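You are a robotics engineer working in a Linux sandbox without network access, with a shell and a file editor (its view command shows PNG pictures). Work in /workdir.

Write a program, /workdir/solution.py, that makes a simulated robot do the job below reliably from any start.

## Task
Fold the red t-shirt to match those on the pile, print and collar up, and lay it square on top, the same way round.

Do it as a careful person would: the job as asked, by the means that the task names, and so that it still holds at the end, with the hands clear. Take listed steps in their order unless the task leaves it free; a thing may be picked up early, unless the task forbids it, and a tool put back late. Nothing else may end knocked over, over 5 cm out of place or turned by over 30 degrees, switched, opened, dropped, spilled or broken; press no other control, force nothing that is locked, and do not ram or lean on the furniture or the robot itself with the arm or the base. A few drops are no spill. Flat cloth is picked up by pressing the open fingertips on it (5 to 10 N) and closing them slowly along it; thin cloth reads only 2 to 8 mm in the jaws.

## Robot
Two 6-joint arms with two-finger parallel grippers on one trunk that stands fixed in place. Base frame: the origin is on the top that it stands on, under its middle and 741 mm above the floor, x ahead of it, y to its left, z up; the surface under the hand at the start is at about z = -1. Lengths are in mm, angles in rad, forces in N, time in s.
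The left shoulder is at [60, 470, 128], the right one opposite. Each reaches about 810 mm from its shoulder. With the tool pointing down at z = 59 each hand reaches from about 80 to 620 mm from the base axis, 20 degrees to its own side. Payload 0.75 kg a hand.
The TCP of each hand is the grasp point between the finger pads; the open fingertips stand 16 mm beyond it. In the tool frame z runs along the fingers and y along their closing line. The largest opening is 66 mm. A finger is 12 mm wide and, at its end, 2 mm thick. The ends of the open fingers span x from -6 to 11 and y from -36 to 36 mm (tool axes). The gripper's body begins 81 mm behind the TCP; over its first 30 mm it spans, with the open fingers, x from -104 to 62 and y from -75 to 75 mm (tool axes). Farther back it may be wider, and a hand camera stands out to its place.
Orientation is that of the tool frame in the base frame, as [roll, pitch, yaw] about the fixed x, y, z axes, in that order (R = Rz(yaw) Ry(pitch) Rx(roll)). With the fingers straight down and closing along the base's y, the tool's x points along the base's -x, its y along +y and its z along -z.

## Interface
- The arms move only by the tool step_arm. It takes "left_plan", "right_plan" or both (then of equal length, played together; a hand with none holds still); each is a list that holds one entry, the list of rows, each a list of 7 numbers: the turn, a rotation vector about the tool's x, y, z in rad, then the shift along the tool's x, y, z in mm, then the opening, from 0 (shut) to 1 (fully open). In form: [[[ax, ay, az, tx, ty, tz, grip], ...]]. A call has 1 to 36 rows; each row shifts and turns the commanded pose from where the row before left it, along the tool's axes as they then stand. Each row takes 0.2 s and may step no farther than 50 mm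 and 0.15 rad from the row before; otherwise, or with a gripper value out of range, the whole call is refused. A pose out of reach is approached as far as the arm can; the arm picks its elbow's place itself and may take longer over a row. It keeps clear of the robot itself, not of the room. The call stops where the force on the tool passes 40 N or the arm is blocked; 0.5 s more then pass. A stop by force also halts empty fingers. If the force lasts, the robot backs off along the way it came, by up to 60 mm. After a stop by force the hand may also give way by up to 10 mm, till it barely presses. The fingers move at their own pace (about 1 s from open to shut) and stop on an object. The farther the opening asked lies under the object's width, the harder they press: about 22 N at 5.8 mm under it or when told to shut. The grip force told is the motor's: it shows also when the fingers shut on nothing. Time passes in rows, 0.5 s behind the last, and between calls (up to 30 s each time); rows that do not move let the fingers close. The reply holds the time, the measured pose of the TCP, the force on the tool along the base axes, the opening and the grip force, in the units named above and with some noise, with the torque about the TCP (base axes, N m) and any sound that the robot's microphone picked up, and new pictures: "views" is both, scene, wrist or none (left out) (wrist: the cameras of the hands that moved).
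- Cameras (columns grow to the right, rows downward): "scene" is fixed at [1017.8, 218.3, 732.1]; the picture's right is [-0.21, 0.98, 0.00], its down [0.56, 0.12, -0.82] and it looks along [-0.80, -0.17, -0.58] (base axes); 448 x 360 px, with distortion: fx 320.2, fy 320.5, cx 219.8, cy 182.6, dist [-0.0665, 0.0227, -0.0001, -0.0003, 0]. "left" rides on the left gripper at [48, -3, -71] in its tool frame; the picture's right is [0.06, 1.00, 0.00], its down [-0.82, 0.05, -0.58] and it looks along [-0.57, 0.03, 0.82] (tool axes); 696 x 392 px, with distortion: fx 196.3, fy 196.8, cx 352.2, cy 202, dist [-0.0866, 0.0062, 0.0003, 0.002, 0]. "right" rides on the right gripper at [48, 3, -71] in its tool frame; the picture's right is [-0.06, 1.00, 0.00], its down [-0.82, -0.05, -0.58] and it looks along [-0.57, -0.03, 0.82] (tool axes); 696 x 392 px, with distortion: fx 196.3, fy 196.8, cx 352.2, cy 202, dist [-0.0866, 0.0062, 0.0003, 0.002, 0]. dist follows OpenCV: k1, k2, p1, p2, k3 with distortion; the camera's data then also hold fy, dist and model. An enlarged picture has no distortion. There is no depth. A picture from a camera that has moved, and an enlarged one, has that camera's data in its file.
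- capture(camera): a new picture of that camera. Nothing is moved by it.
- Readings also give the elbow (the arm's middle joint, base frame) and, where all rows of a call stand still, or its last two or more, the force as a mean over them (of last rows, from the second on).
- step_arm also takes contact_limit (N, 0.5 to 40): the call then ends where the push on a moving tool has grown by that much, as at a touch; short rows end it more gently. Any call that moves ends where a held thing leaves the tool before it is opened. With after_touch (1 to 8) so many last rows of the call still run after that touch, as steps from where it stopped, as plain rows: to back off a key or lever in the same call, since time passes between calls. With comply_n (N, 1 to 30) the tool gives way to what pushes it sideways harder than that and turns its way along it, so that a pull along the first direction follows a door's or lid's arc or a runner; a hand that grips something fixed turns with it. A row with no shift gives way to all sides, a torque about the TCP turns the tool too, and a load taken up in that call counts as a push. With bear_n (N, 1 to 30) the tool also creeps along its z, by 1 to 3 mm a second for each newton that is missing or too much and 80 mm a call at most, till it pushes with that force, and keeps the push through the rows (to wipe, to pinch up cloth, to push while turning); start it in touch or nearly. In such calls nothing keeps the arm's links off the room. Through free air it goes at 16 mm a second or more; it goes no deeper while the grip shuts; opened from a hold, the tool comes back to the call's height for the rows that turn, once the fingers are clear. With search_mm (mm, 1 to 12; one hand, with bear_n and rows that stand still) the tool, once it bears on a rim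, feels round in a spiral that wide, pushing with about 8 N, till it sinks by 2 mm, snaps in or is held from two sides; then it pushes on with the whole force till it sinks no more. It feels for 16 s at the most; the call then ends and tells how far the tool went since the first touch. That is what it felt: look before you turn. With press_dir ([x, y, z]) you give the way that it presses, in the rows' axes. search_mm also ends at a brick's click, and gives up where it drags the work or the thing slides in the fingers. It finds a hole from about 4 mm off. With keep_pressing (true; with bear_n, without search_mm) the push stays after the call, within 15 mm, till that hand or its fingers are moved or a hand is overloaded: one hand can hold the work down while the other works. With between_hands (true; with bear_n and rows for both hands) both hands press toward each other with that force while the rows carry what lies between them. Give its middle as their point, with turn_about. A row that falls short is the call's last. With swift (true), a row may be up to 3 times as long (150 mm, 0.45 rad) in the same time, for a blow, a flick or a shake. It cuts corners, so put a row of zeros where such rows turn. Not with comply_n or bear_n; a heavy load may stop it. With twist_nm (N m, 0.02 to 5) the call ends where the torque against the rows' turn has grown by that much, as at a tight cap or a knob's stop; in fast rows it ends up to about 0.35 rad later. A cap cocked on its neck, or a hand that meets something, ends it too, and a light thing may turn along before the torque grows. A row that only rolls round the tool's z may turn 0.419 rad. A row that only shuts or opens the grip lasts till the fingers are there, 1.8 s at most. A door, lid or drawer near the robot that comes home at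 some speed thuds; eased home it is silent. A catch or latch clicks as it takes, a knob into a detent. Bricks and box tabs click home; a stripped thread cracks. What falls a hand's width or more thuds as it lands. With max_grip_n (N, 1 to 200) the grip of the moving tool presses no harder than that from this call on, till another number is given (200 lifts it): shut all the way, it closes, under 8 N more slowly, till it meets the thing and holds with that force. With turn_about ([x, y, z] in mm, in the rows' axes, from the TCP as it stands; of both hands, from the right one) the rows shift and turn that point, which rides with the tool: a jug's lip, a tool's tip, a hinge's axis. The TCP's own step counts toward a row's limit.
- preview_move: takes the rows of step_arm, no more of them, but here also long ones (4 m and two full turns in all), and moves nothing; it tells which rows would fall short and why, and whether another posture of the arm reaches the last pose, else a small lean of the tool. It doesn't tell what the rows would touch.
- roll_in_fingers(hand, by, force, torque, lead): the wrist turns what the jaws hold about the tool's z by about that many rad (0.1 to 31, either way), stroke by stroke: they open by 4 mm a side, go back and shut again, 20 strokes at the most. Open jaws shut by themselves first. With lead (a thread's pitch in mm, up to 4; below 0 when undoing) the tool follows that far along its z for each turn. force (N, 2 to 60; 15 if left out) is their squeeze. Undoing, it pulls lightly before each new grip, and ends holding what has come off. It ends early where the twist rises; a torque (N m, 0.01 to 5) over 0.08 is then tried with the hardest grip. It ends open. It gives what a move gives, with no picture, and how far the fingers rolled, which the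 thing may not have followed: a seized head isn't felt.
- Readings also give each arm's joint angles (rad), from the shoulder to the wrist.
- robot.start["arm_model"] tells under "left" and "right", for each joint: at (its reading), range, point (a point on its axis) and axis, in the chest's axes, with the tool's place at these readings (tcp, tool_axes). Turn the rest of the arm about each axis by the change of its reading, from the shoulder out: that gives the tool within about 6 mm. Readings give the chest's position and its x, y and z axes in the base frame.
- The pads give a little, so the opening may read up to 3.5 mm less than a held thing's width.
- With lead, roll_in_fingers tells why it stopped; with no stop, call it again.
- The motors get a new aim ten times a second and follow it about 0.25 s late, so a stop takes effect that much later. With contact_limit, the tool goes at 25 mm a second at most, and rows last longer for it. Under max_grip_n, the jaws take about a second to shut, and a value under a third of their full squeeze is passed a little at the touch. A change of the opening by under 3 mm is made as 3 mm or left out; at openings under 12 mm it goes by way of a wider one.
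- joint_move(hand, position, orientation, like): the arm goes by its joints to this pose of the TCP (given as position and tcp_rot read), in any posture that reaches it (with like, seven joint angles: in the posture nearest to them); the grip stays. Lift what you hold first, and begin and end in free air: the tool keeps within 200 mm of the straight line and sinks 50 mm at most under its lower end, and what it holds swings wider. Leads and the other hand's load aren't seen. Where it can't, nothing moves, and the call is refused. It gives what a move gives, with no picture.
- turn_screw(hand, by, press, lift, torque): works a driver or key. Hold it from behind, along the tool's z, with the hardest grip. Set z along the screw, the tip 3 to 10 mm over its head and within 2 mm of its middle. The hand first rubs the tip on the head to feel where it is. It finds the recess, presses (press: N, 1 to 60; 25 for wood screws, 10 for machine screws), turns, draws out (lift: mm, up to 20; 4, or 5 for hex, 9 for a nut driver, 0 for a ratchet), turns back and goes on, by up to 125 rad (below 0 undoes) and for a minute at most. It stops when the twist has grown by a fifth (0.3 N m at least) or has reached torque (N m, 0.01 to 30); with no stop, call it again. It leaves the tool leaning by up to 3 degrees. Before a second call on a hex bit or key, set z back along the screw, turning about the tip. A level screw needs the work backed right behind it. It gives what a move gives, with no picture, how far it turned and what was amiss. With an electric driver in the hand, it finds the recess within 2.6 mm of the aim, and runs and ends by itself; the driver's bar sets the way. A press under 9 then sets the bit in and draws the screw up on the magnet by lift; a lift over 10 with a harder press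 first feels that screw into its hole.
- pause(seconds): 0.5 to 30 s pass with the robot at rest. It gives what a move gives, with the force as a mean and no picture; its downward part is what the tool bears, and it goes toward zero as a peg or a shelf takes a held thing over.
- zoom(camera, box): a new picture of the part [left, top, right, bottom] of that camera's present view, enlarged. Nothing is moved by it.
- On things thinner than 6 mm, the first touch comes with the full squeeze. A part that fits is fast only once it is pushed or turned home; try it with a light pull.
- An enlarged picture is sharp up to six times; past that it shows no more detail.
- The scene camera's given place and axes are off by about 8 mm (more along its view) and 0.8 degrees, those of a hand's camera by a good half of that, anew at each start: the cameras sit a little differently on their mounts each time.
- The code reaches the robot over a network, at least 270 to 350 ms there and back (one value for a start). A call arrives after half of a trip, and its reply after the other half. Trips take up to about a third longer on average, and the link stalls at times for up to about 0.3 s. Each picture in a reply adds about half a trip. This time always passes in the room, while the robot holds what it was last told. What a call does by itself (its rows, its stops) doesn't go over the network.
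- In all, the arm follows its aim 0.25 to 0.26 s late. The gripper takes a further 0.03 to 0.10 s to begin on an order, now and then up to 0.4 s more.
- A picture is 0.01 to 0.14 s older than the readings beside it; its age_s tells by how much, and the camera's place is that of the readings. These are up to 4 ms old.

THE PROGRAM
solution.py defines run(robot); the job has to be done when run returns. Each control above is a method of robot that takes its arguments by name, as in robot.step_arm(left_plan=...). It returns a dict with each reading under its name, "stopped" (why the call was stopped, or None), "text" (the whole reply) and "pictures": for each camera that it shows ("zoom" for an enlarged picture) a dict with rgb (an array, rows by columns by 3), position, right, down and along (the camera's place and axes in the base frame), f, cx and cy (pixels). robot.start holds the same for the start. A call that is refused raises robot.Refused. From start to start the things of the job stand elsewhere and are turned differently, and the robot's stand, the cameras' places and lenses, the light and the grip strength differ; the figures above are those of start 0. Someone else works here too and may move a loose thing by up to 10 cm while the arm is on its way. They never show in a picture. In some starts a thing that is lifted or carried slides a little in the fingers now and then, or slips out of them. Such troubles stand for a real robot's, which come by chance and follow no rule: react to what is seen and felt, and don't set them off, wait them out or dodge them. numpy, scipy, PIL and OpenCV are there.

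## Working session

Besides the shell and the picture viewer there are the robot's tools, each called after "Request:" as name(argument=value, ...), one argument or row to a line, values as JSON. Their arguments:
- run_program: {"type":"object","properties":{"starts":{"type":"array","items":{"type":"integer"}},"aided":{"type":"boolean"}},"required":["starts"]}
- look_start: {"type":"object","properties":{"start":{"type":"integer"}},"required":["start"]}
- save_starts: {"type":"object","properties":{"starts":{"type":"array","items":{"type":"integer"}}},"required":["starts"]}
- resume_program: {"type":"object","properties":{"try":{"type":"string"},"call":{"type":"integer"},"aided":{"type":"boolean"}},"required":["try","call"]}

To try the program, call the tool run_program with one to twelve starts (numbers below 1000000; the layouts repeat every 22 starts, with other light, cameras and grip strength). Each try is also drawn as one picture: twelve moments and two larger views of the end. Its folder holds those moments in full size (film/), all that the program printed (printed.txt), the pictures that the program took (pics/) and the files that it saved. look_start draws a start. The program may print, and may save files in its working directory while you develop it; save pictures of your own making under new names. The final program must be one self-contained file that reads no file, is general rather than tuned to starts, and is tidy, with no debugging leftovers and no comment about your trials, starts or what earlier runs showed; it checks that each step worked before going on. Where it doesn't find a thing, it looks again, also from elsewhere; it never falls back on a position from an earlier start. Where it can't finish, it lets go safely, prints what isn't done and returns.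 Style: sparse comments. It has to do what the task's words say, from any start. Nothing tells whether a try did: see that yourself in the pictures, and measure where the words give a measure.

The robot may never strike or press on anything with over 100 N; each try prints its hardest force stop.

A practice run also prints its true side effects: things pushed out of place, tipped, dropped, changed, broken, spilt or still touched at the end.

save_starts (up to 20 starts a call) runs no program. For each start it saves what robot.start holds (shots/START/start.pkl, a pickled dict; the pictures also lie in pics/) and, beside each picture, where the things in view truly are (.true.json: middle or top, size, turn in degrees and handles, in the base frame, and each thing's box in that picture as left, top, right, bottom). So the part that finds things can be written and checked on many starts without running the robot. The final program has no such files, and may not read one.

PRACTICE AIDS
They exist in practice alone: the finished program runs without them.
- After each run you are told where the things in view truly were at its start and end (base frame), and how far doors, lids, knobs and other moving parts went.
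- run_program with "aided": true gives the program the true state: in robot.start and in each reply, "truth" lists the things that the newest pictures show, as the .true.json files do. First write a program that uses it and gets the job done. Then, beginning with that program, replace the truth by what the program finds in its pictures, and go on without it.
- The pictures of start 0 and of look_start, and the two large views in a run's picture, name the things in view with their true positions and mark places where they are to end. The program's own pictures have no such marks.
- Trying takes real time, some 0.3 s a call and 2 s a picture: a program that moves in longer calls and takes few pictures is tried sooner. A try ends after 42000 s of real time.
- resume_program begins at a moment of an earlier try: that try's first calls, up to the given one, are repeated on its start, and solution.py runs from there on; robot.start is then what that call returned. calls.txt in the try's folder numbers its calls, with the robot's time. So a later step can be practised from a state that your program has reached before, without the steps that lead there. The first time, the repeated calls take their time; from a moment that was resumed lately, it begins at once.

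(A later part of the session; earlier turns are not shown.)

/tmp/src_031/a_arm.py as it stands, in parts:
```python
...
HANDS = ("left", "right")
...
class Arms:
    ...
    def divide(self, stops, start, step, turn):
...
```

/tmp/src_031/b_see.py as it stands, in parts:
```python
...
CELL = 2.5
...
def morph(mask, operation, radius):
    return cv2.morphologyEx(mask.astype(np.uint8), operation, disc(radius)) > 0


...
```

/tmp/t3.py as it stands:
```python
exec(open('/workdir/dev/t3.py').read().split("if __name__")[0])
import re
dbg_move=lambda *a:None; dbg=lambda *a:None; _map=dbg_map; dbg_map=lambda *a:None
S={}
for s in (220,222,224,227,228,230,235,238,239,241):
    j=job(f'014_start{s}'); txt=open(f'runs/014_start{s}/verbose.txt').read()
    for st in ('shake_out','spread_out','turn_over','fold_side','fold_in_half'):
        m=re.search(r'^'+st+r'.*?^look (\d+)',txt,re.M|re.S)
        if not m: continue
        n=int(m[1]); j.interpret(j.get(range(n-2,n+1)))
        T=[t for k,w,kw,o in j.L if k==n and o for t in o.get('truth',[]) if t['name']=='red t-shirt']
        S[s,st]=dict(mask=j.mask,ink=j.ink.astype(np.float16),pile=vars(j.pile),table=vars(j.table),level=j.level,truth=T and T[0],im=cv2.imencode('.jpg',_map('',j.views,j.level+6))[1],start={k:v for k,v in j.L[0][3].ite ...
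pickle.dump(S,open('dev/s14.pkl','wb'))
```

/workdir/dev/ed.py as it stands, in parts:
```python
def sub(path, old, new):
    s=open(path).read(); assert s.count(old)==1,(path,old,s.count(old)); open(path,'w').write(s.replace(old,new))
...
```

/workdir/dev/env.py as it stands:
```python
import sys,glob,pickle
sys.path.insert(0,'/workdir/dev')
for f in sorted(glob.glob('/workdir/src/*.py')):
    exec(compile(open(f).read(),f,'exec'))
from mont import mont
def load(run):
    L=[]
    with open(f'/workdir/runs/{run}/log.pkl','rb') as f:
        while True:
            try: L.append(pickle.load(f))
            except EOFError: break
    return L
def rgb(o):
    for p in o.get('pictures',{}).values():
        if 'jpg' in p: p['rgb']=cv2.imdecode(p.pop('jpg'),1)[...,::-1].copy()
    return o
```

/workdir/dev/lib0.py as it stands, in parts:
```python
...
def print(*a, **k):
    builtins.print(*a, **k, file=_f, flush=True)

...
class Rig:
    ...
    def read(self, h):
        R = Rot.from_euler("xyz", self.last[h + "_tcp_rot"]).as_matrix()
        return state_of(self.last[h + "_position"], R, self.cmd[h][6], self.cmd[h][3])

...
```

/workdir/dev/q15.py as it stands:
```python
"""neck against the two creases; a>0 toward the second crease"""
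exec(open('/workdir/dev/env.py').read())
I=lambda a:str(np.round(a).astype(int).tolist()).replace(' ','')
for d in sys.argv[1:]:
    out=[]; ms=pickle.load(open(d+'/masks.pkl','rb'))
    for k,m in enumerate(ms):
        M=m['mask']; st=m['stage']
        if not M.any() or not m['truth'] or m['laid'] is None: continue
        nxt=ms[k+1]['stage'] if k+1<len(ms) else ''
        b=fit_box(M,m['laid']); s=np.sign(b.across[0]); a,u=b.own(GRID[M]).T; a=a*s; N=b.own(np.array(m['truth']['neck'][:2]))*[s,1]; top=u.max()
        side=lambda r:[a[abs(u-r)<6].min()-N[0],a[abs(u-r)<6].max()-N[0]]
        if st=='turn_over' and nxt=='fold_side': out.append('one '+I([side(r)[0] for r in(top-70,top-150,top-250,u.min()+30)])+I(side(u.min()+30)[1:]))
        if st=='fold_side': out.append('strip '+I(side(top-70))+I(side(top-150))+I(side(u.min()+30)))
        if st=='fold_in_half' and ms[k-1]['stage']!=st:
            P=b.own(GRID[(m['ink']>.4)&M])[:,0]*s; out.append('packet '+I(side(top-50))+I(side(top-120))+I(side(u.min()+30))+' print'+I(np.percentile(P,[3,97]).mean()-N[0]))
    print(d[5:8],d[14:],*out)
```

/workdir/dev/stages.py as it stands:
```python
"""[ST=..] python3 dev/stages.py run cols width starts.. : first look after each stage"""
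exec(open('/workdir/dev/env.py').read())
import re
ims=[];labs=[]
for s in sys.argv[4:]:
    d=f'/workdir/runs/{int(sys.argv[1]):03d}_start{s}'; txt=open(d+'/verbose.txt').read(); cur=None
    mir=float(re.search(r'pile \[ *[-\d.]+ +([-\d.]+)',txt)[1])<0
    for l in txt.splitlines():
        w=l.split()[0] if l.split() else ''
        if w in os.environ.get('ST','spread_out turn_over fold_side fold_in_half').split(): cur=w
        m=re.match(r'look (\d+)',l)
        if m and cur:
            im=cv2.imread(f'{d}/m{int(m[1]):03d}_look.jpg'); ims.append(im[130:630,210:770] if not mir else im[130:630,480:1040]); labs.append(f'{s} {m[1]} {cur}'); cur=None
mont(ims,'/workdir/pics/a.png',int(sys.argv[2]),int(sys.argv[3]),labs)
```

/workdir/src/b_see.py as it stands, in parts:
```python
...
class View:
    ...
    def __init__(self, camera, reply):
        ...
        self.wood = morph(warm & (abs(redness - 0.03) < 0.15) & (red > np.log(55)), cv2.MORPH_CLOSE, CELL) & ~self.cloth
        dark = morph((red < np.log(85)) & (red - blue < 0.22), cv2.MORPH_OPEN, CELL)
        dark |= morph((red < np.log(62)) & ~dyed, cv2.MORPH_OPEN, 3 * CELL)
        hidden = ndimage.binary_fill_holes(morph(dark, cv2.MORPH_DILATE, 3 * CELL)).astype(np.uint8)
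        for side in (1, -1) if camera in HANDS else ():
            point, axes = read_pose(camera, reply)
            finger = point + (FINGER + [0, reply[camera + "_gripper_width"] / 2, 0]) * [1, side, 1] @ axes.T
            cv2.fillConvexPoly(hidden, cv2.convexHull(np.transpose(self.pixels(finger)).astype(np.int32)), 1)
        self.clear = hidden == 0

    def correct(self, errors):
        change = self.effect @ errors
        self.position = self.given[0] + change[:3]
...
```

View /workdir/pics/a.png

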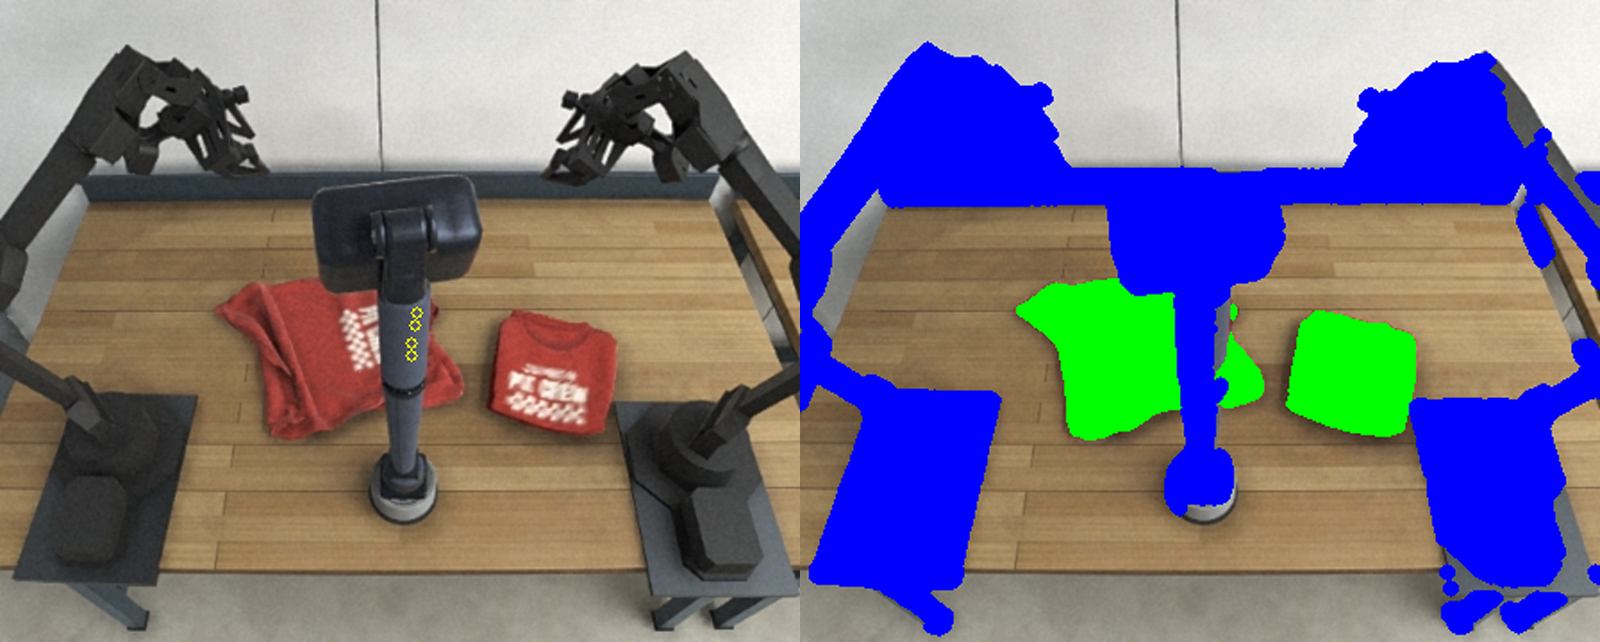

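```bash
cd /workdir && cat src/a_arm.py | sed -n 1,295p
```

```text
"""Spread a crumpled t-shirt, fold it like those on the pile and lay it on top of them.

Lengths are in mm and angles in rad, in the base frame. A hand's state is the array
[x, y, z, yaw, lean x, lean y, opening] of its fingertips: they point down, turned by yaw, then tipped toward lean.
"""
import contextlib
import itertools

import cv2
import numpy as np
from scipy import ndimage
from scipy.optimize import minimize
from scipy.spatial.transform import Rotation
from scipy.stats import theilslopes

HANDS = ("left", "right")
SIDE = {"left": 1, "right": -1}
SHOULDER = {h: np.array([60.0, 470.0 * SIDE[h], 128.0]) for h in HANDS}
UPPER_ARM, FOREARM, HAND, CRANK = 305.9, 300.0, 216.0, 0.196
STRETCHED = 598.0
JOINT_MIN = np.array([-3.0, -1.75, 0.08, -2.9, 0.2, -2.98])
JOINT_MAX = np.array([3.0, 1.2, 3.05, 2.9, 2.14, 2.98])
FINGERTIP, JAWS = 16.0, 66.0
DOWN = np.diag([-1.0, 1.0, -1.0])
HAND_BALLS = np.array([[0, 25, -26, 16], [0, -25, -26, 16], [0, 35, -71, 28], [0, -35, -71, 28],
                       [0, 50, -116, 32], [0, -50, -116, 32], [36, 0, -116, 30], [-72, 0, -121, 38],
                       [0, 0, -166, 45], [0, 0, -216, 42]], float)
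STAND_BALLS = np.array([[0, 0, 20, 58]] + [[0, 0, z, 40 if z < 130 else 25] for z in range(70, 900, 30)]
                       + [[x, y * side, 15, 35] for side in (1, -1) for along in range(0, 170, 24)
                          for x, y in ((140 - along, 387), (140, 387 + along))], float)


class Setback(Exception):
    """A step did not work, and the shirt has to be looked at again."""


def wrap(angle):
    return (angle + np.pi) % (2 * np.pi) - np.pi


def heading(angle):
    return np.array([np.cos(angle), np.sin(angle)])


def angle_of(v):
    return np.arctan2(v[1], v[0])


def unit(v):
    return v / max(np.linalg.norm(v), 1e-9)


def rot_y(a):
    return np.array([[np.cos(a), 0, np.sin(a)], [0, 1, 0], [-np.sin(a), 0, np.cos(a)]])


def rot_z(a):
    return np.array([[np.cos(a), -np.sin(a), 0], [np.sin(a), np.cos(a), 0], [0, 0, 1]])


# ---------------------------------------------------------------- arm geometry

def lean_matrix(lean):
    turn = rot_z(angle_of(lean))
    return turn @ rot_y(-np.hypot(*lean)) @ turn.T


def tool_axes(state):
    return lean_matrix(state[4:6]) @ rot_z(state[3]) @ DOWN


def bearing(hand, point):
    return angle_of(np.asarray(point[:2]) - SHOULDER[hand][:2])


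def reach(hand, points):
    return np.linalg.norm(np.asarray(points)[..., :2] - SHOULDER[hand][:2], axis=-1)


def state_of(hand, point, axes, opening):
    lean = unit(axes[:2, 2]) * np.arccos(np.clip(-axes[2, 2], -1, 1))
    ahead = bearing(hand, point)
    yaw = ahead + wrap(angle_of((lean_matrix(lean).T @ axes @ DOWN)[:, 0]) - ahead)
    return np.array([*point, yaw, *lean, opening])


def forward(hand, q):
    """A point on each joint's axis, those axes, the fingertips and the tool's axes."""
    waist = rot_z(q[0])
    fore = waist @ rot_y(q[1] + q[2])
    tool = fore @ rot_z(q[3]) @ rot_y(q[4])
    elbow = SHOULDER[hand] + UPPER_ARM * (waist @ rot_y(q[1] + CRANK))[:, 2]
    wrist = elbow + FOREARM * fore[:, 2]
    points = np.array([SHOULDER[hand], SHOULDER[hand], elbow, wrist, wrist, wrist])
    axes = np.array([waist[:, 2], waist[:, 1], waist[:, 1], fore[:, 2], tool[:, 1], tool[:, 2]])
    return points, axes, wrist + HAND * tool[:, 2], tool @ rot_z(q[5])


def inverse(hand, state, spare=0.0):
    """Joint angles for a state, or None. With spare = 1 they keep a little way from all limits."""
    tool = tool_axes(state)
    wrist = state[:3] - HAND * tool[:, 2] - SHOULDER[hand]
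    span = np.linalg.norm(wrist)
    if not 90 < span < STRETCHED - 8 * spare or np.hypot(*wrist[:2]) < 50:
        return None
    line = np.arccos(wrist[2] / span)
    upper = line - np.arccos((UPPER_ARM ** 2 + span ** 2 - FOREARM ** 2) / (2 * UPPER_ARM * span))
    fore = line + np.arccos((FOREARM ** 2 + span ** 2 - UPPER_ARM ** 2) / (2 * FOREARM * span))
    m = (rot_z(angle_of(wrist)) @ rot_y(fore)).T @ tool
    q = np.array([angle_of(wrist), upper - CRANK, fore - upper + CRANK, angle_of(m[:, 2]),
                  np.arccos(np.clip(m[2, 2], -1, 1)), np.arctan2(m[2, 1], -m[2, 0])])
    return q if np.all((q > JOINT_MIN + 0.04 * spare) & (q < JOINT_MAX - 0.04 * spare)) else None


def reaching(hand, point, yaw, opening, lean=(0, 0)):
    """The state at a point that leans as wished, and to or from the shoulder only as far as the arm needs."""
    ahead = bearing(hand, point)
    for away, roll in itertools.product(sorted(np.arange(-15, 45) * 0.04, key=abs), (2.8, 2.6, 2.4)):
        state = np.array([*point, ahead + np.clip(yaw - ahead, -roll, roll), *(lean + away * heading(ahead)), opening])
        if inverse(hand, state, 1) is not None:
            return state
    raise Setback(f"the {hand} hand cannot reach {np.round(point)}")


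def shifted(state, by=(0, 0, 0), opening=None):
    return np.array([*(state[:3] + by), *state[3:6], state[6] if opening is None else opening])


def drawn_in(hand, state, farthest=775.0):
    away = state[:3] - SHOULDER[hand]
    return shifted(state, -unit(away) * max(np.linalg.norm(away) - farthest, 0))


def gap(a, b):
    return (np.linalg.norm(a[:, None, :3] - b[:, :3], axis=2) - a[:, None, 3] - b[:, 3]).min()


def arm_balls(hand, state, obstacles):
    """Balls that cover the hand and forearm, or None if they are out of reach or touch something."""
    q = inverse(hand, state)
    if q is None:
        return None
    joints = forward(hand, q)[0]
    tool = HAND_BALLS.copy()
    tool[:4, 1] += np.sign(tool[:4, 1]) * JAWS / 2 * max(state[6] - 0.62, 0)
    tool[:, :3] = state[:3] + tool[:, :3] @ tool_axes(state).T
    balls = np.r_[tool, np.c_[np.linspace(joints[2], joints[3], 8)[:-1], np.full(7, 38)]]
    own = np.r_[np.c_[np.linspace(joints[1], joints[2], 6), [55, 35, 30, 30, 30, 35]],
                [[*SHOULDER[hand][:2] - [10, 0], 25, 125]]]
    clear = min(gap(balls, obstacles), gap(tool, own), (tool[4:, 2] - tool[4:, 3]).min())
    return balls if clear > 5 else None


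def joint_readings(hand, reply):
    mirror = -SIDE[hand]
    return np.delete(reply[hand + "_joint angles"], 2) * [mirror, 1, 1, mirror, 1, mirror]


def read_pose(hand, reply):
    axes = Rotation.from_euler("xyz", reply[hand + "_tcp_rot"]).as_matrix()
    return reply[hand + "_position"] + FINGERTIP * axes[:, 2], axes


def joint_effect(hand, q, point):
    """Shift of a point on the tool, and turn of the tool, for a small turn of each joint (6 x 6)."""
    points, axes = forward(hand, q)[:2]
    return np.c_[np.cross(axes, point - points), axes].T


class Arms:
    """Moves the hands through true states, allowing for the joints' zero offsets."""

    def __init__(self, robot):
        self.robot = robot
        self.reply = robot.start
        self.offsets = {h: np.zeros(6) for h in HANDS}
        self.obstacles = STAND_BALLS
        self.aim, self.state = {}, {}
        for h in HANDS:
            self.restart(h, min(self.width(h) / JAWS, 1.0))

    def width(self, hand):
        return self.reply[hand + "_gripper_width"]

    def true_state(self, hand, pose, opening):
        error = joint_effect(hand, joint_readings(hand, self.reply), pose[0]) @ self.offsets[hand]
        return state_of(hand, pose[0] + error[:3], Rotation.from_rotvec(error[3:]).as_matrix() @ pose[1], opening)

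    def measured(self, hand):
        return self.true_state(hand, read_pose(hand, self.reply), self.state[hand][6])

    def lag(self, hand):
        return (self.state[hand] - self.measured(hand))[:3]

    def restart(self, hand, opening):
        self.aim[hand] = read_pose(hand, self.reply)
        self.state[hand] = self.true_state(hand, self.aim[hand], opening)

    def resync(self):
        """Where a free, lightly loaded hand rests far from its aim, a stop has left the robot with another aim."""
        for h in HANDS:
            (point, axes), (aim_point, aim_axes) = read_pose(h, self.reply), self.aim[h]
            if np.linalg.norm(point - aim_point) > 8 or Rotation.from_matrix(axes.T @ aim_axes).magnitude() > 0.04:
                dbg("RESYNC", h, point - aim_point)  #D
                self.restart(h, self.state[h][6])

    def set_offsets(self, offsets):
        self.offsets = offsets
        self.state = {h: self.true_state(h, self.aim[h], self.state[h][6]) for h in HANDS}

    def divide(self, stops, start, step, turn):
        rows = [dict(start or self.state)]
        for stop in stops:
            first = rows[-1]
            change = {h: stop.get(h, first[h]) - first[h] for h in HANDS}
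            need = [max(np.linalg.norm(d[:3]) / stop.get("step", step), self.swing(first[h], d) / turn)
                    for h, d in change.items()]
            count = max(int(np.ceil(max(need))), stop.get("rows", 1))
            rows += [{h: first[h] + change[h] * (i + 1) / count for h in HANDS} for i in range(count)]
        return rows[1:]

    def path(self, stops, start=None):
        """States of both hands, row by row. A stop may give its own "step" or its least number of "rows"."""
        rows = [{h: s if inverse(h, s) is not None else reaching(h, s[:3], s[3], s[6], s[4:6]) for h, s in row.items()}
                for row in self.divide(stops, start, 46.0, 0.135)]
        return self.divide(rows, start, 46.5, 0.14)

    @staticmethod
    def swing(state, change):
        axes = np.array([tool_axes(state + change * k) for k in np.linspace(0, 1, 7)])
        return 6 * Rotation.from_matrix(axes[:-1].transpose(0, 2, 1) @ axes[1:]).magnitude().max()

    def fits(self, states, apart=12):
        balls = [arm_balls(h, states[h], self.obstacles) for h in HANDS if h in states]
        return all(b is not None for b in balls) and (len(balls) < 2 or gap(*balls) > apart)

    def is_free(self, stops, start=None):
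        try:
            return all(self.fits(stop) for stop in stops) and all(self.fits(row) for row in self.path(stops, start))
        except Setback:
            return False

    def command(self, hand, state):
        q = inverse(hand, state)
        error = joint_effect(hand, joint_readings(hand, self.reply) if q is None else q, state[:3]) @ self.offsets[hand]
        return state[:3] - error[:3], Rotation.from_rotvec(-error[3:]).as_matrix() @ tool_axes(state)

    def encode(self, rows, hands):
        """The robot's plans for states that follow one another, and the poses in which they end."""
        plans, aim = {h + "_plan": [[]] for h in hands}, dict(self.aim)
        for row, h in itertools.product(rows, hands):
            (p0, r0), (p1, r1) = aim[h], self.command(h, row[h])
            shift = r0.T @ (p1 - p0 - FINGERTIP * (r1 - r0)[:, 2])
            numbers = [*Rotation.from_matrix(r0.T @ r1).as_rotvec(), *shift, np.clip(row[h][6], 0, 1)]
            plans[h + "_plan"][0].append([float(n) for n in numbers])
            aim[h] = p1, r1
        return plans, aim

    def would_fall_short(self, stops):
        plans = self.encode(self.path(stops)[:36], [h for h in HANDS if h in stops[0]])[0]
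        return "fall short" in self.robot.preview_move(**plans)["text"]

    def run(self, stops, **options):
        """Plays the stops, and returns why the robot ended them early, or None."""
        hands = [h for h in HANDS if any(h in stop for stop in stops)]
        rows = self.path(stops)
        while rows:
            now, rows = rows[:36], rows[36:]
            plans, aim = self.encode(now, hands)
            try:
                self.reply = self.robot.step_arm(**plans, **options | ({"views": "none"} if rows else {}))
            except self.robot.Refused as refusal:
                return f"refused: {refusal}"
            self.aim, self.state = aim, dict(now[-1])
            dbg_move(self, hands, len(now))  #D
            why = self.reply["stopped"] or ("out of reach" if "out of reach" in self.reply["text"] else None)
            if why:
                for h in hands:
                    self.restart(h, min(self.width(h) / JAWS, 1.0) if self.width(h) > 18 else 0.0)
                return why
        return None

    def move(self, *stops, **options):
        why = self.run(stops, **options)
        if why:
            raise Setback(f"a move ended early: {why}")

    def travel(self, goal, **options):
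        """Takes empty hands to their goals by the first of a few simple routes that is free."""
        single = [{h: s} for h, s in goal.items()]
        back = {h: reaching(h, [300, 330 * SIDE[h], 260], s[3], s[6]) for h, s in goal.items()}
        routes = [[goal], single, single[::-1]] + [[{**goal, h: s}, goal] for h, s in back.items()] + [[back, goal]]
        self.move(*next((r for r in routes if self.is_free(r)), routes[-1]), **options)
```

```bash
cd /workdir && cat dev/ed.py; sed -n 80,139p src/z_dbg.py | cut -c1-170; python3 - <<'E'
import pickle,numpy as np
np.set_printoptions(suppress=True,linewidth=200,precision=3)
L=pickle.load(open('/workdir/runs/031_start1989/log.pkl','rb'))
print([(l[0],l[1]) for l in L[-12:]])
E
tail -12 runs/031_start1989/calls.txt | cut -c1-400
```

```text
def sub(path, old, new):
    s=open(path).read(); assert s.count(old)==1,(path,old,s.count(old)); open(path,'w').write(s.replace(old,new))
def block(path, first, upto, new):
    s=open(path).read(); a=s.index(first); b=s.index(upto,a+1) if upto else len(s); open(path,'w').write(s[:a]+new+s[b:])
A,B,C,D=['/workdir/src/'+n for n in('a_arm.py','b_see.py','c_work.py','d_job.py')]
        _log.append((_n[0], what, kw, o))
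        with open("log.pkl", "ab") as f:
            pickle.dump(_log[-1], f)

    def __getattr__(self, what):
        if what == "Refused":
            return self.robot.Refused
        def call(**kw):
            _n[0] += 1
            o = getattr(self.robot, what)(**kw)
            self.keep(what, kw, o)
            return o
        return call


def dbg_keep(name, value):
    if _vf[0] is not None:
        with open("log.pkl", "ab") as f:
            pickle.dump((_n[0], name, value, {}), f)


_done = []


def dbg_job(job):
    if _vf[0] is None:
        return
    VAR.update(globals().get("VARS", {}).get(int(os.getcwd().split("start")[-1]), {}))
    for name in "shake_out draw_in spread_out turn_over fold_side fold_in_half stack shove".split():
        def wrapped(*a, f=getattr(job, name), name=name, **k):
            _done.append(name.replace("fold_", "").split("_out")[0].split("_over")[0] + "!")
            if f(*a, **k):
                _done[-1] = _done[-1][:-1]
                return True
            _done.pop()
            return False
        setattr(job, name, wrapped)
    globals().get("tweak", lambda job: None)(job)


def dbg_enough(job):
    return time.time() - _t0 > VAR.get("limit", 3600) and job.folds < VAR.get("least", 2) or time.time() - _t0 > VAR.get("limit", 3600) + 1200


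def dbg_end(job):
    job.arms.run([{"left": job.arms.state["left"], "right": job.arms.state["right"]}], views="both")
    print(*_done, job.arms.reply["t"])


_run = globals().get("run")


def run(robot):
    _vf[0] = open("verbose.txt", "w")
    try:
        (globals().get("experiment") or _run)(_Spy(robot))
    except Exception:
        dbg(traceback.format_exc())
        print("CRASH", traceback.format_exc().splitlines()[-1][:200])
    print(f"real {time.time() - _t0:.0f} s")
89 359.8 s step_arm
90 362.8 s step_arm
91 364.2 s step_arm
92 366.1 s step_arm
93 367.3 s step_arm
94 369.4 s step_arm
95 372.5 s step_arm
96 375.5 s step_arm
97 377.8 s step_arm
98 382.2 s step_arm
99 387.4 s step_arm
100 388.4 s step_armTraceback (most recent call last):
  File "<stdin>", line 4, in <module>
TypeError: 'int' object is not subscriptable
```

```bash
cd /workdir && python3 - <<'E'
exec(open('dev/ed.py').read())
sub(A,'''            except self.robot.Refused as refusal:
                return f"refused: {refusal}"
''','''            except self.robot.Refused as refusal:
                finer = self.divide(now + rows, None, 25, 0.07)
                if len(finer) == len(now + rows):
                    return f"refused: {refusal}"
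                rows = finer
                continue
''')
sub(B,'''        self.clear = hidden == 0
''','''        self.clear = hidden == 0
        if camera not in HANDS:
            self.clear &= morph(warm | self.cloth, cv2.MORPH_ERODE, CELL)
''')
E
python3 dev/stages.py 031 4 470 1996 1985 1982 && grep -h "^box\|^spread_out\|^turn_over\|^tidy\|^fold_\|^hem end" runs/031_start{1996,1985}/verbose.txt | cut -c1-220; python3 dev/q15.py runs/031_* 2>&1 | tail -14 | cut -c1-200
```

```text
spread_out [135.  -67.5] -10.0 390 8 287
box 0 [315. -90.] 168.0 344 424 ink 11375.0 far {'corner': [566.52, 30.56], 'angle': 2.88, 'width': 340.36, 'length': 432.83, 'whole': 0.0}
turn_over -59 [ 240.  -412.5] 102.0 50 55 418 435
box 1 [ 304. -177.] 97.0 280 445 ink 0.0 far {'corner': [463.42, -383.8], 'angle': 1.68, 'width': 264.32, 'length': 447.72, 'whole': 1.0}
tidy 1 [ 0.1  -0.49  0.  ]
fold_side {'right': array([-30.43377158,  29.12248832]), 'left': array([ 49.52924797, 350.87082784])} {'right': np.float64(-54.548946707114055), 'left': np.float64(-76.92708905113858)}
box 2 [ 274. -183.] 99.0 191 445 ink 0.0 far {'corner': [415.73, -386.93], 'angle': 1.72, 'width': 199.97, 'length': 456.57, 'whole': 0.0}
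tidy 2 [-0.31 -0.39  0.46 -0.    0.  ]
fold_in_half [ 274. -183.] 191 445 228.36341071301766 {'left': array([-75.83303025, 186.31913322]), 'right': array([ 79.26796631, 175.19413757])} 320 103.08492681661079
hem end 97.41952293153102 95.18201139921302 -6.896383632396997
box 3 [246. -52.] 273.0 210 221 ink 11625.0 far {'corner': [135.71, 52.9], 'angle': 4.76, 'width': 210.97, 'length': 237.45, 'whole': 0.0}
tidy 3 [ 0.15 -0.97  0.52 -0.13  0.1 ]
spread_out [150. -90.] -15.0 330 5 285
box 0 [ 298. -131.] 165.0 348 361 ink 10268.75 far {'corner': [520.27, -12.98], 'angle': 2.86, 'width': 343.57, 'length': 365.94, 'whole': 0.0}
turn_over -59 [ 225. -405.] 98.0 49 55 434 435
box 1 [ 306. -169.] 96.0 277 444 ink 0.0 far {'corner': [462.17, -378.25], 'angle': 1.66, 'width': 268.74, 'length': 449.63, 'whole': 1.0}
tidy 1 [ 0.28 -0.44  0.  ]
fold_side {'right': array([-30.51016047,  28.50592421]), 'left': array([ 49.15705836, 346.5961962 ])} {'right': np.float64(-65.01177155896886), 'left': np.float64(-74.78602344754955)}
box 2 [ 282. -175.] 96.0 196 444 ink 0.0 far {'corner': [404.54, -387.46], 'angle': 1.66, 'width': 191.66, 'length': 455.14, 'whole': 0.0}
tidy 2 [-0.04 -0.41  0.37 -0.07  0.  ]
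fold_in_half [ 282. -175.] 196 444 226.37730904031855 {'left': array([-78.84300134, 183.82985878]), 'right': array([ 83.4233703 , 186.62393124])} 310 95.37137929240367
hem end 87.8723640484782 75.29239886512318 -6.90644826428575
box 3 [265. -70.] 271.0 200 220 ink 10450.0 far {'corner': [164.92, 42.61], 'angle': 4.69, 'width': 201.54, 'length': 230.72, 'whole': 0.0}
tidy 3 [-0.28 -0.82  0.31 -0.2  -0.06]
Traceback (most recent call last):
  File "/workdir/dev/q15.py", line 5, in <module>
    out=[]; ms=pickle.load(open(d+'/masks.pkl','rb'))
                           ~~~~^^^^^^^^^^^^^^^^^^^^^
FileNotFoundError: [Errno 2] No such file or directory: 'runs/031_start1101/masks.pkl'
```

View /workdir/pics/a.png

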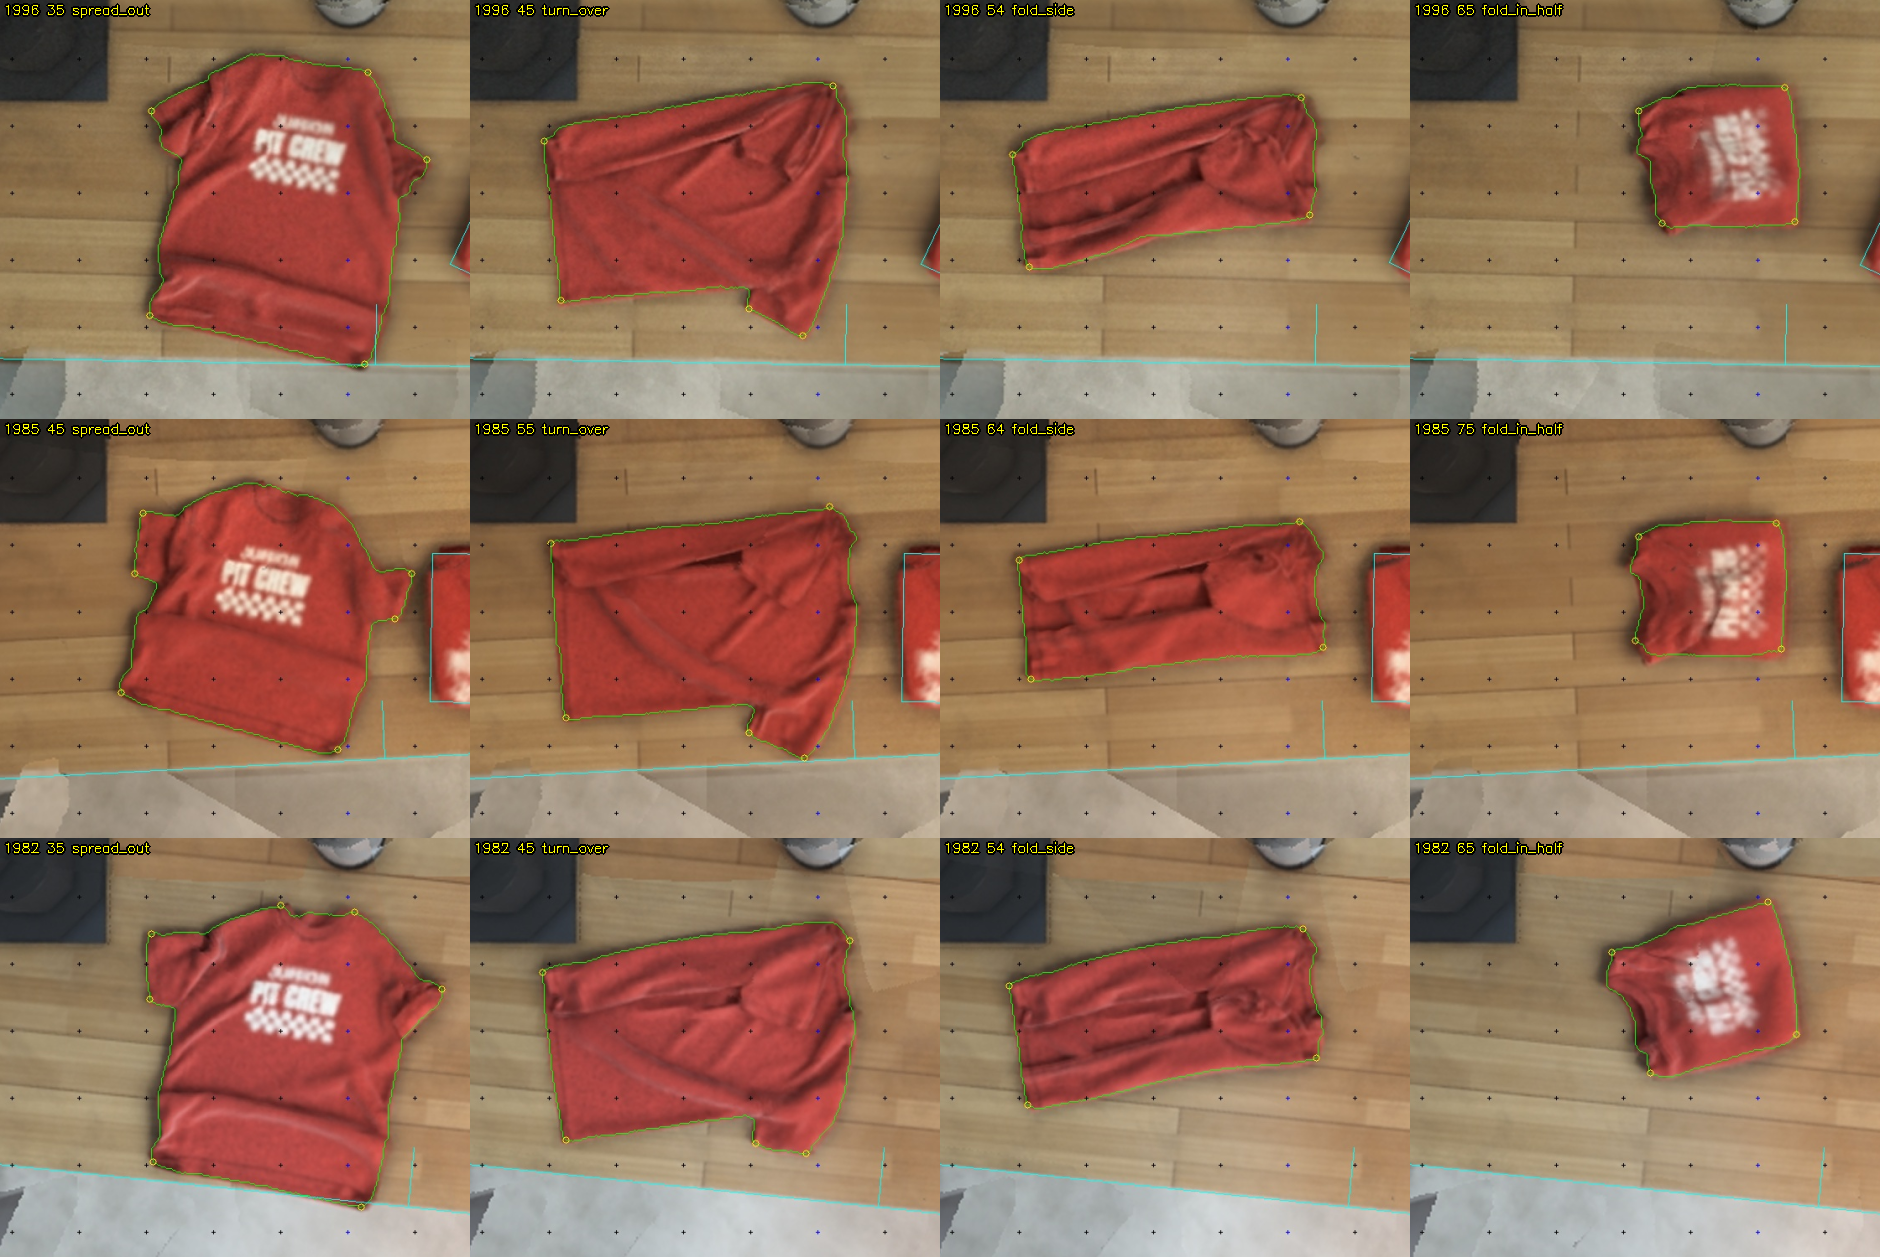

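```bash
cd /workdir && cat dev/q14.py dev/q15.py dev/mk.py | cut -c1-240; (time python3 dev/mk.py runs/031_*) 2>&1 | tail -4
```

```text
"""true place of the stacked shirt in the frame of the top slab (215 x 244)"""
exec(open('/workdir/dev/env.py').read())
import re
I=lambda a:str(np.round(a).astype(int).tolist()).replace(' ','')
for r in sys.argv[1:]:
    r=r.replace('runs/',''); txt=open(f'runs/{r}/verbose.txt').read(); L=load(r)
    for m in re.finditer(r'look (\d+) .*\n(TOP.*)',txt):
        T=[t for n,w,k,o in L if o and n<=int(m[1]) for t in o.get('truth',[])]
        t=[x for x in T if x['name']=='red t-shirt'][-1]; p=max([x for x in T if 'folded' in x['name']][-2:],key=lambda x:x['centre'][2])
        F=Box(p['centre'][:2],np.radians(p['yaw']+90)); C=F.own(np.array(t['corners'])[:,:2]); C=C[np.lexsort((C[:,0],C[:,1]>0))]
        print(r[9:],'L'+re.findall(r'^stack.*',txt,re.M)[0].split('] ')[1].split()[2][:3],'c',I(C),'n',I([*F.own(np.array(t['neck'][:2])),t['neck'][2]-p['centre'][2]-10.5]),'mid',I(F.own(np.array(t['centre'][:2]))),'top',round(t['top_z']-p[
"""neck against the two creases; a>0 toward the second crease"""
exec(open('/workdir/dev/env.py').read())
I=lambda a:str(np.round(a).astype(int).tolist()).replace(' ','')
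for d in sys.argv[1:]:
    out=[]; ms=pickle.load(open(d+'/masks.pkl','rb'))
    for k,m in enumerate(ms):
        M=m['mask']; st=m['stage']
        if not M.any() or not m['truth'] or m['laid'] is None: continue
        nxt=ms[k+1]['stage'] if k+1<len(ms) else ''
        b=fit_box(M,m['laid']); s=np.sign(b.across[0]); a,u=b.own(GRID[M]).T; a=a*s; N=b.own(np.array(m['truth']['neck'][:2]))*[s,1]; top=u.max()
        side=lambda r:[a[abs(u-r)<6].min()-N[0],a[abs(u-r)<6].max()-N[0]]
        if st=='turn_over' and nxt=='fold_side': out.append('one '+I([side(r)[0] for r in(top-70,top-150,top-250,u.min()+30)])+I(side(u.min()+30)[1:]))
        if st=='fold_side': out.append('strip '+I(side(top-70))+I(side(top-150))+I(side(u.min()+30)))
        if st=='fold_in_half' and ms[k-1]['stage']!=st:
            P=b.own(GRID[(m['ink']>.4)&M])[:,0]*s; out.append('packet '+I(side(top-50))+I(side(top-120))+I(side(u.min()+30))+' print'+I(np.percentile(P,[3,97]).mean()-N[0]))
    print(d[5:8],d[14:],*out)
"""python3 dev/mk.py run starts : cache masks of all looks"""
exec(open('/workdir/dev/t3.py').read().split("if __name__")[0])
import re
dbg=lambda *a:None; dbg_map=lambda *a:None
for d in sys.argv[1:]:
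    r=d.split('/')[-1]; j=job(r); txt=open(f'runs/{r}/verbose.txt').read(); cur='start'; laid=None; out=[]
    for l in txt.splitlines():
        w=l.split()[0] if l.split() else ''
        if w in 'shake_out draw_in spread_out turn_over fold_side fold_in_half stack'.split(): cur=w
        if w in('turn_over','spread_out'):
            m=re.search(r'\[ *([-\d.]+) +([-\d.]+) *\] ([-\d.]+)',l); laid=np.radians(float(m[3]))+np.pi*(w=='spread_out')
        m=re.match(r'look (\d+)',l)
        if m and cur and cur!='stack':
            n=int(m[1])
            try: j.interpret(j.get((n-2,n-1,n)))
            except Setback: continue
            T=[t for l in j.L if l[0]==n and l[3] for t in l[3].get('truth',[]) if t['name']=='red t-shirt']
            out.append(dict(n=n,stage=cur,laid=laid,mask=j.mask,ink=j.ink.astype(np.float16),pile=vars(j.pile),table=vars(j.table),level=j.level,truth=T[0] if T else None)); cur=None
    pickle.dump(out,open(f'runs/{r}/masks.pkl','wb'))

real	2m10.270s
user	2m7.294s
sys	0m9.269s
```

```bash
cd /workdir && python3 dev/q15.py runs/024_* runs/025_* runs/030_* runs/031_* 2>&1 | cut -c1-200
```

```text
024 770 one [-114,-114,-112,-105][173] strip [-119,88][-122,80][-117,87] packet [-123,91][-121,89][-109,93] print-9
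024 772 one [-109,-107,-106,-100][164] strip [-112,97][-113,92][-109,89] packet [-121,92][-123,93][-112,91] print-16
024 775 one [-126,-123,-124,-118][162] strip [-128,74][-130,71][-126,73] packet [-124,81][-124,82][-117,78] print-20
024 778 one [-113,-106,-104,-94][188] strip [-115,92][-115,86][-110,85] packet [-124,87][-120,86][-115,83] print-3
024 779 one [-148,-137,-136,-130][155] strip [-147,73][-137,70][-130,70] packet [-142,64][-140,70][-142,66] print-25
024 780 one [-110,-109,-112,-104][176] strip [-113,88][-115,85][-107,89] packet [-115,95][-113,92][-111,82] print-4
024 783 one [-133,-124,-124,-112][155] strip [-136,67][-129,63][-123,64] packet [-138,61][-139,59][-135,65] print-25
024 784 one [-117,-117,-114,-106][164] strip [-122,84][-124,80][-113,80] packet [-115,94][-117,86][-110,77] print-22
024 785 one [-98,-101,-104,-95][184] strip [-112,107][-116,99][-112,103] packet [-113,115][-114,115][-108,103] print1
024 786 one [-99,-100,-98,-87][180] strip [-105,98][-110,92][-99,94] packet [-113,96][-115,94][-109,98] print-13
024 787 one [-99,-96,-98,-93][186] strip [-101,99][-103,95][-96,97] packet [-119,91][-119,88][-104,90] print-12
024 789 one [-107,-105,-101,-104][176] strip [-115,84][-117,82][-107,82] packet [-131,76][-134,76][-124,79] print-30
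025 881 one [-111,-109,-106,-100][157] strip [-116,80][-117,74][-108,77] packet [-116,85][-117,81][-102,86] print-27
025 883 one [-83,-75,-74,-73][190] strip [-88,121][-92,108][-91,111] packet [-92,120][-87,122][-89,113] print1
025 884 one [-108,-101,-88,-91][168] strip [-114,85][-111,81][-116,80] packet [-113,90][-115,88][-108,85] print-16
025 886 one [-97,-98,-100,-90][182] strip [-99,103][-102,100][-92,104] packet [-106,108][-104,102][-100,88] print-5
025 887 one [-99,-98,-95,-91][173] strip [-106,98][-106,91][-99,94] packet [-100,105][-103,102][-98,100] print-5
Traceback (most recent call last):
  File "/workdir/dev/q15.py", line 5, in <module>
    out=[]; ms=pickle.load(open(d+'/masks.pkl','rb'))
                           ~~~~^^^^^^^^^^^^^^^^^^^^^
FileNotFoundError: [Errno 2] No such file or directory: 'runs/025_start889/masks.pkl'
```

```bash
cd /workdir && python3 dev/q15.py $(ls -d runs/025_start{89[0-9],90*} runs/030_* runs/031_* | while read d; do [ -f $d/masks.pkl ] && echo $d; done) 2>&1 | cut -c1-200; for d in /tmp/src_024 /tmp/src_025 /tmp/src_026 src; do grep -h "hem_inset = print_frame\|return (BODY_WIDTH - self.pile" $d/d_job.py; done
```

```text
025 891 one [-83,-84,-87,-84][189] strip [-93,116][-94,112][-92,120] packet [-81,139][-82,135][-78,120] print13
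025 892 one [-89,-87,-88,-72][167] strip [-96,114][-102,102][-88,106] packet [-92,127][-95,130][-92,114] print7
025 893 one [-72,-68,-66,-86][179] strip [-74,130][-75,127][-77,130] packet [-86,117][-91,120][-74,119] print-15
025 898 one [-98,-100,-98,-96][169] strip [-100,92][-104,90][-105,94] packet [-108,94][-107,92][-98,82] print-13
025 900 one [-113,-100,-94,-95][172] strip [-117,80][-112,75][-110,83] packet [-110,91][-116,110][-114,82] print-20
030 1003 one [-83,-82,-82,-88][180] strip [-86,124][-87,120][-83,124] packet [-84,136][-86,138][-78,124] print-2 one [-100,-100,-102,-101][138] strip [-103,86][-105,99][-104,99] packet [-138,78][-136,
030 1004 one [-113,-109,-104,-95][166] strip [-116,90][-119,84][-114,93] packet [-108,103][-109,99][-101,89] print-16
030 1005 one [-89,-86,-86,-92][192] strip [-101,110][-98,114][-97,114] packet [-105,120][-103,120][-100,83] print-2
030 1006 one [-103,-100,-101,-90][161] strip [-104,100][-106,93][-90,95] packet [-117,91][-116,85][-101,80] print-10
030 1007 one [-84,-80,-80,-74][186] strip [-89,116][-93,109][-92,122] packet [-90,132][-92,128][-86,112] print3
030 1009 one [-85,-85,-86,-80][190] strip [-103,97][-105,88][-95,85] packet [-103,95][-105,96][-96,92] print-1
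030 990 one [-135,-137,-136,-137][136] strip [-135,60][-140,62][-130,58] packet [-129,93][-132,89][-128,60] print-49
030 992 one [-95,-91,-90,-82][181] strip [-101,108][-102,94][-94,106] packet [-101,114][-102,120][-100,107] print-4
030 995 one [-94,-91,-81,-95][175] strip [-100,114][-97,110][-101,111] packet [-92,124][-95,120][-92,85] print-30
030 998 one [-102,-101,-97,-89][179] strip [-107,99][-110,92][-103,98] packet [-123,91][-124,89][-107,83] print-17
030 999 one [-126,-123,-127,-125][148] strip [-130,76][-127,75][-130,74] packet [-142,74][-143,69][-136,60] print-53
031 1101 one [-109,-106,-106,-104][131] strip [-112,82][-110,75][-115,93] packet [-119,97][-119,97][-102,78] print-20
031 1113 one [-87,-85,-88,-86][154] strip [-91,101][-91,99][-93,92] packet [-94,111][-95,110][-84,97] print-3
031 1157 one [-120,-114,-114,-112][144] strip [-123,74][-122,67][-122,79] packet [-129,74][-128,75][-116,72] print-22
031 1307 one [-122,-118,-119,-108][156] strip [-125,75][-126,74][-126,78] packet [-127,81][-125,84][-127,67] print-25
031 1329 one [-108,-106,-108,-103][162] strip [-108,89][-108,88][-104,83] packet [-104,101][-101,103][-98,84] print-12
031 1982 one [-101,-99,-103,-91][174] strip [-108,98][-110,90][-103,94] packet [-101,112][-102,107][-101,100] print-1
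031 1985 one [-113,-112,-110,-107][161] strip [-116,81][-119,75][-108,79] packet [-126,74][-127,73][-119,69] print-23
031 1989
031 1993 one [-103,-103,-104,-103][165] strip [-105,89][-107,86][-109,91] packet [-104,100][-102,101][-101,92] print-6
031 1995 one [-94,-96,-96,-86][182] strip [-102,104][-109,103][-96,100] packet [-112,106][-115,104][-102,111] print-10
031 1996 one [-131,-126,-121,-109][150] strip [-134,56][-136,53][-125,70] packet [-149,59][-153,58][-135,48] print-49
031 2000 one [-93,-87,-83,-86][179] strip [-99,102][-96,98][-97,111] packet [-94,114][-95,111][-93,92] print-6
            chest, inset, hem_inset = print_frame(self.ink, self.mask, flank.angle), self.flap - VAR['top_in'], self.flap - VAR['hem_in']
        return (BODY_WIDTH - self.pile.width) / 2 + 5
            chest, inset, hem_inset = print_frame(self.ink, self.mask, flank.angle), self.flap - 10, self.flap - 17
        return (BODY_WIDTH - self.pile.width) / 2 + 5
            chest, inset, hem_inset = print_frame(self.ink, self.mask, flank.angle), self.flap - 10, self.flap - 17
        return (BODY_WIDTH - self.pile.width) / 2 + 5
            chest, inset, hem_inset = print_frame(self.ink, self.mask, flank.angle), self.flap - 10, self.flap - 17
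```

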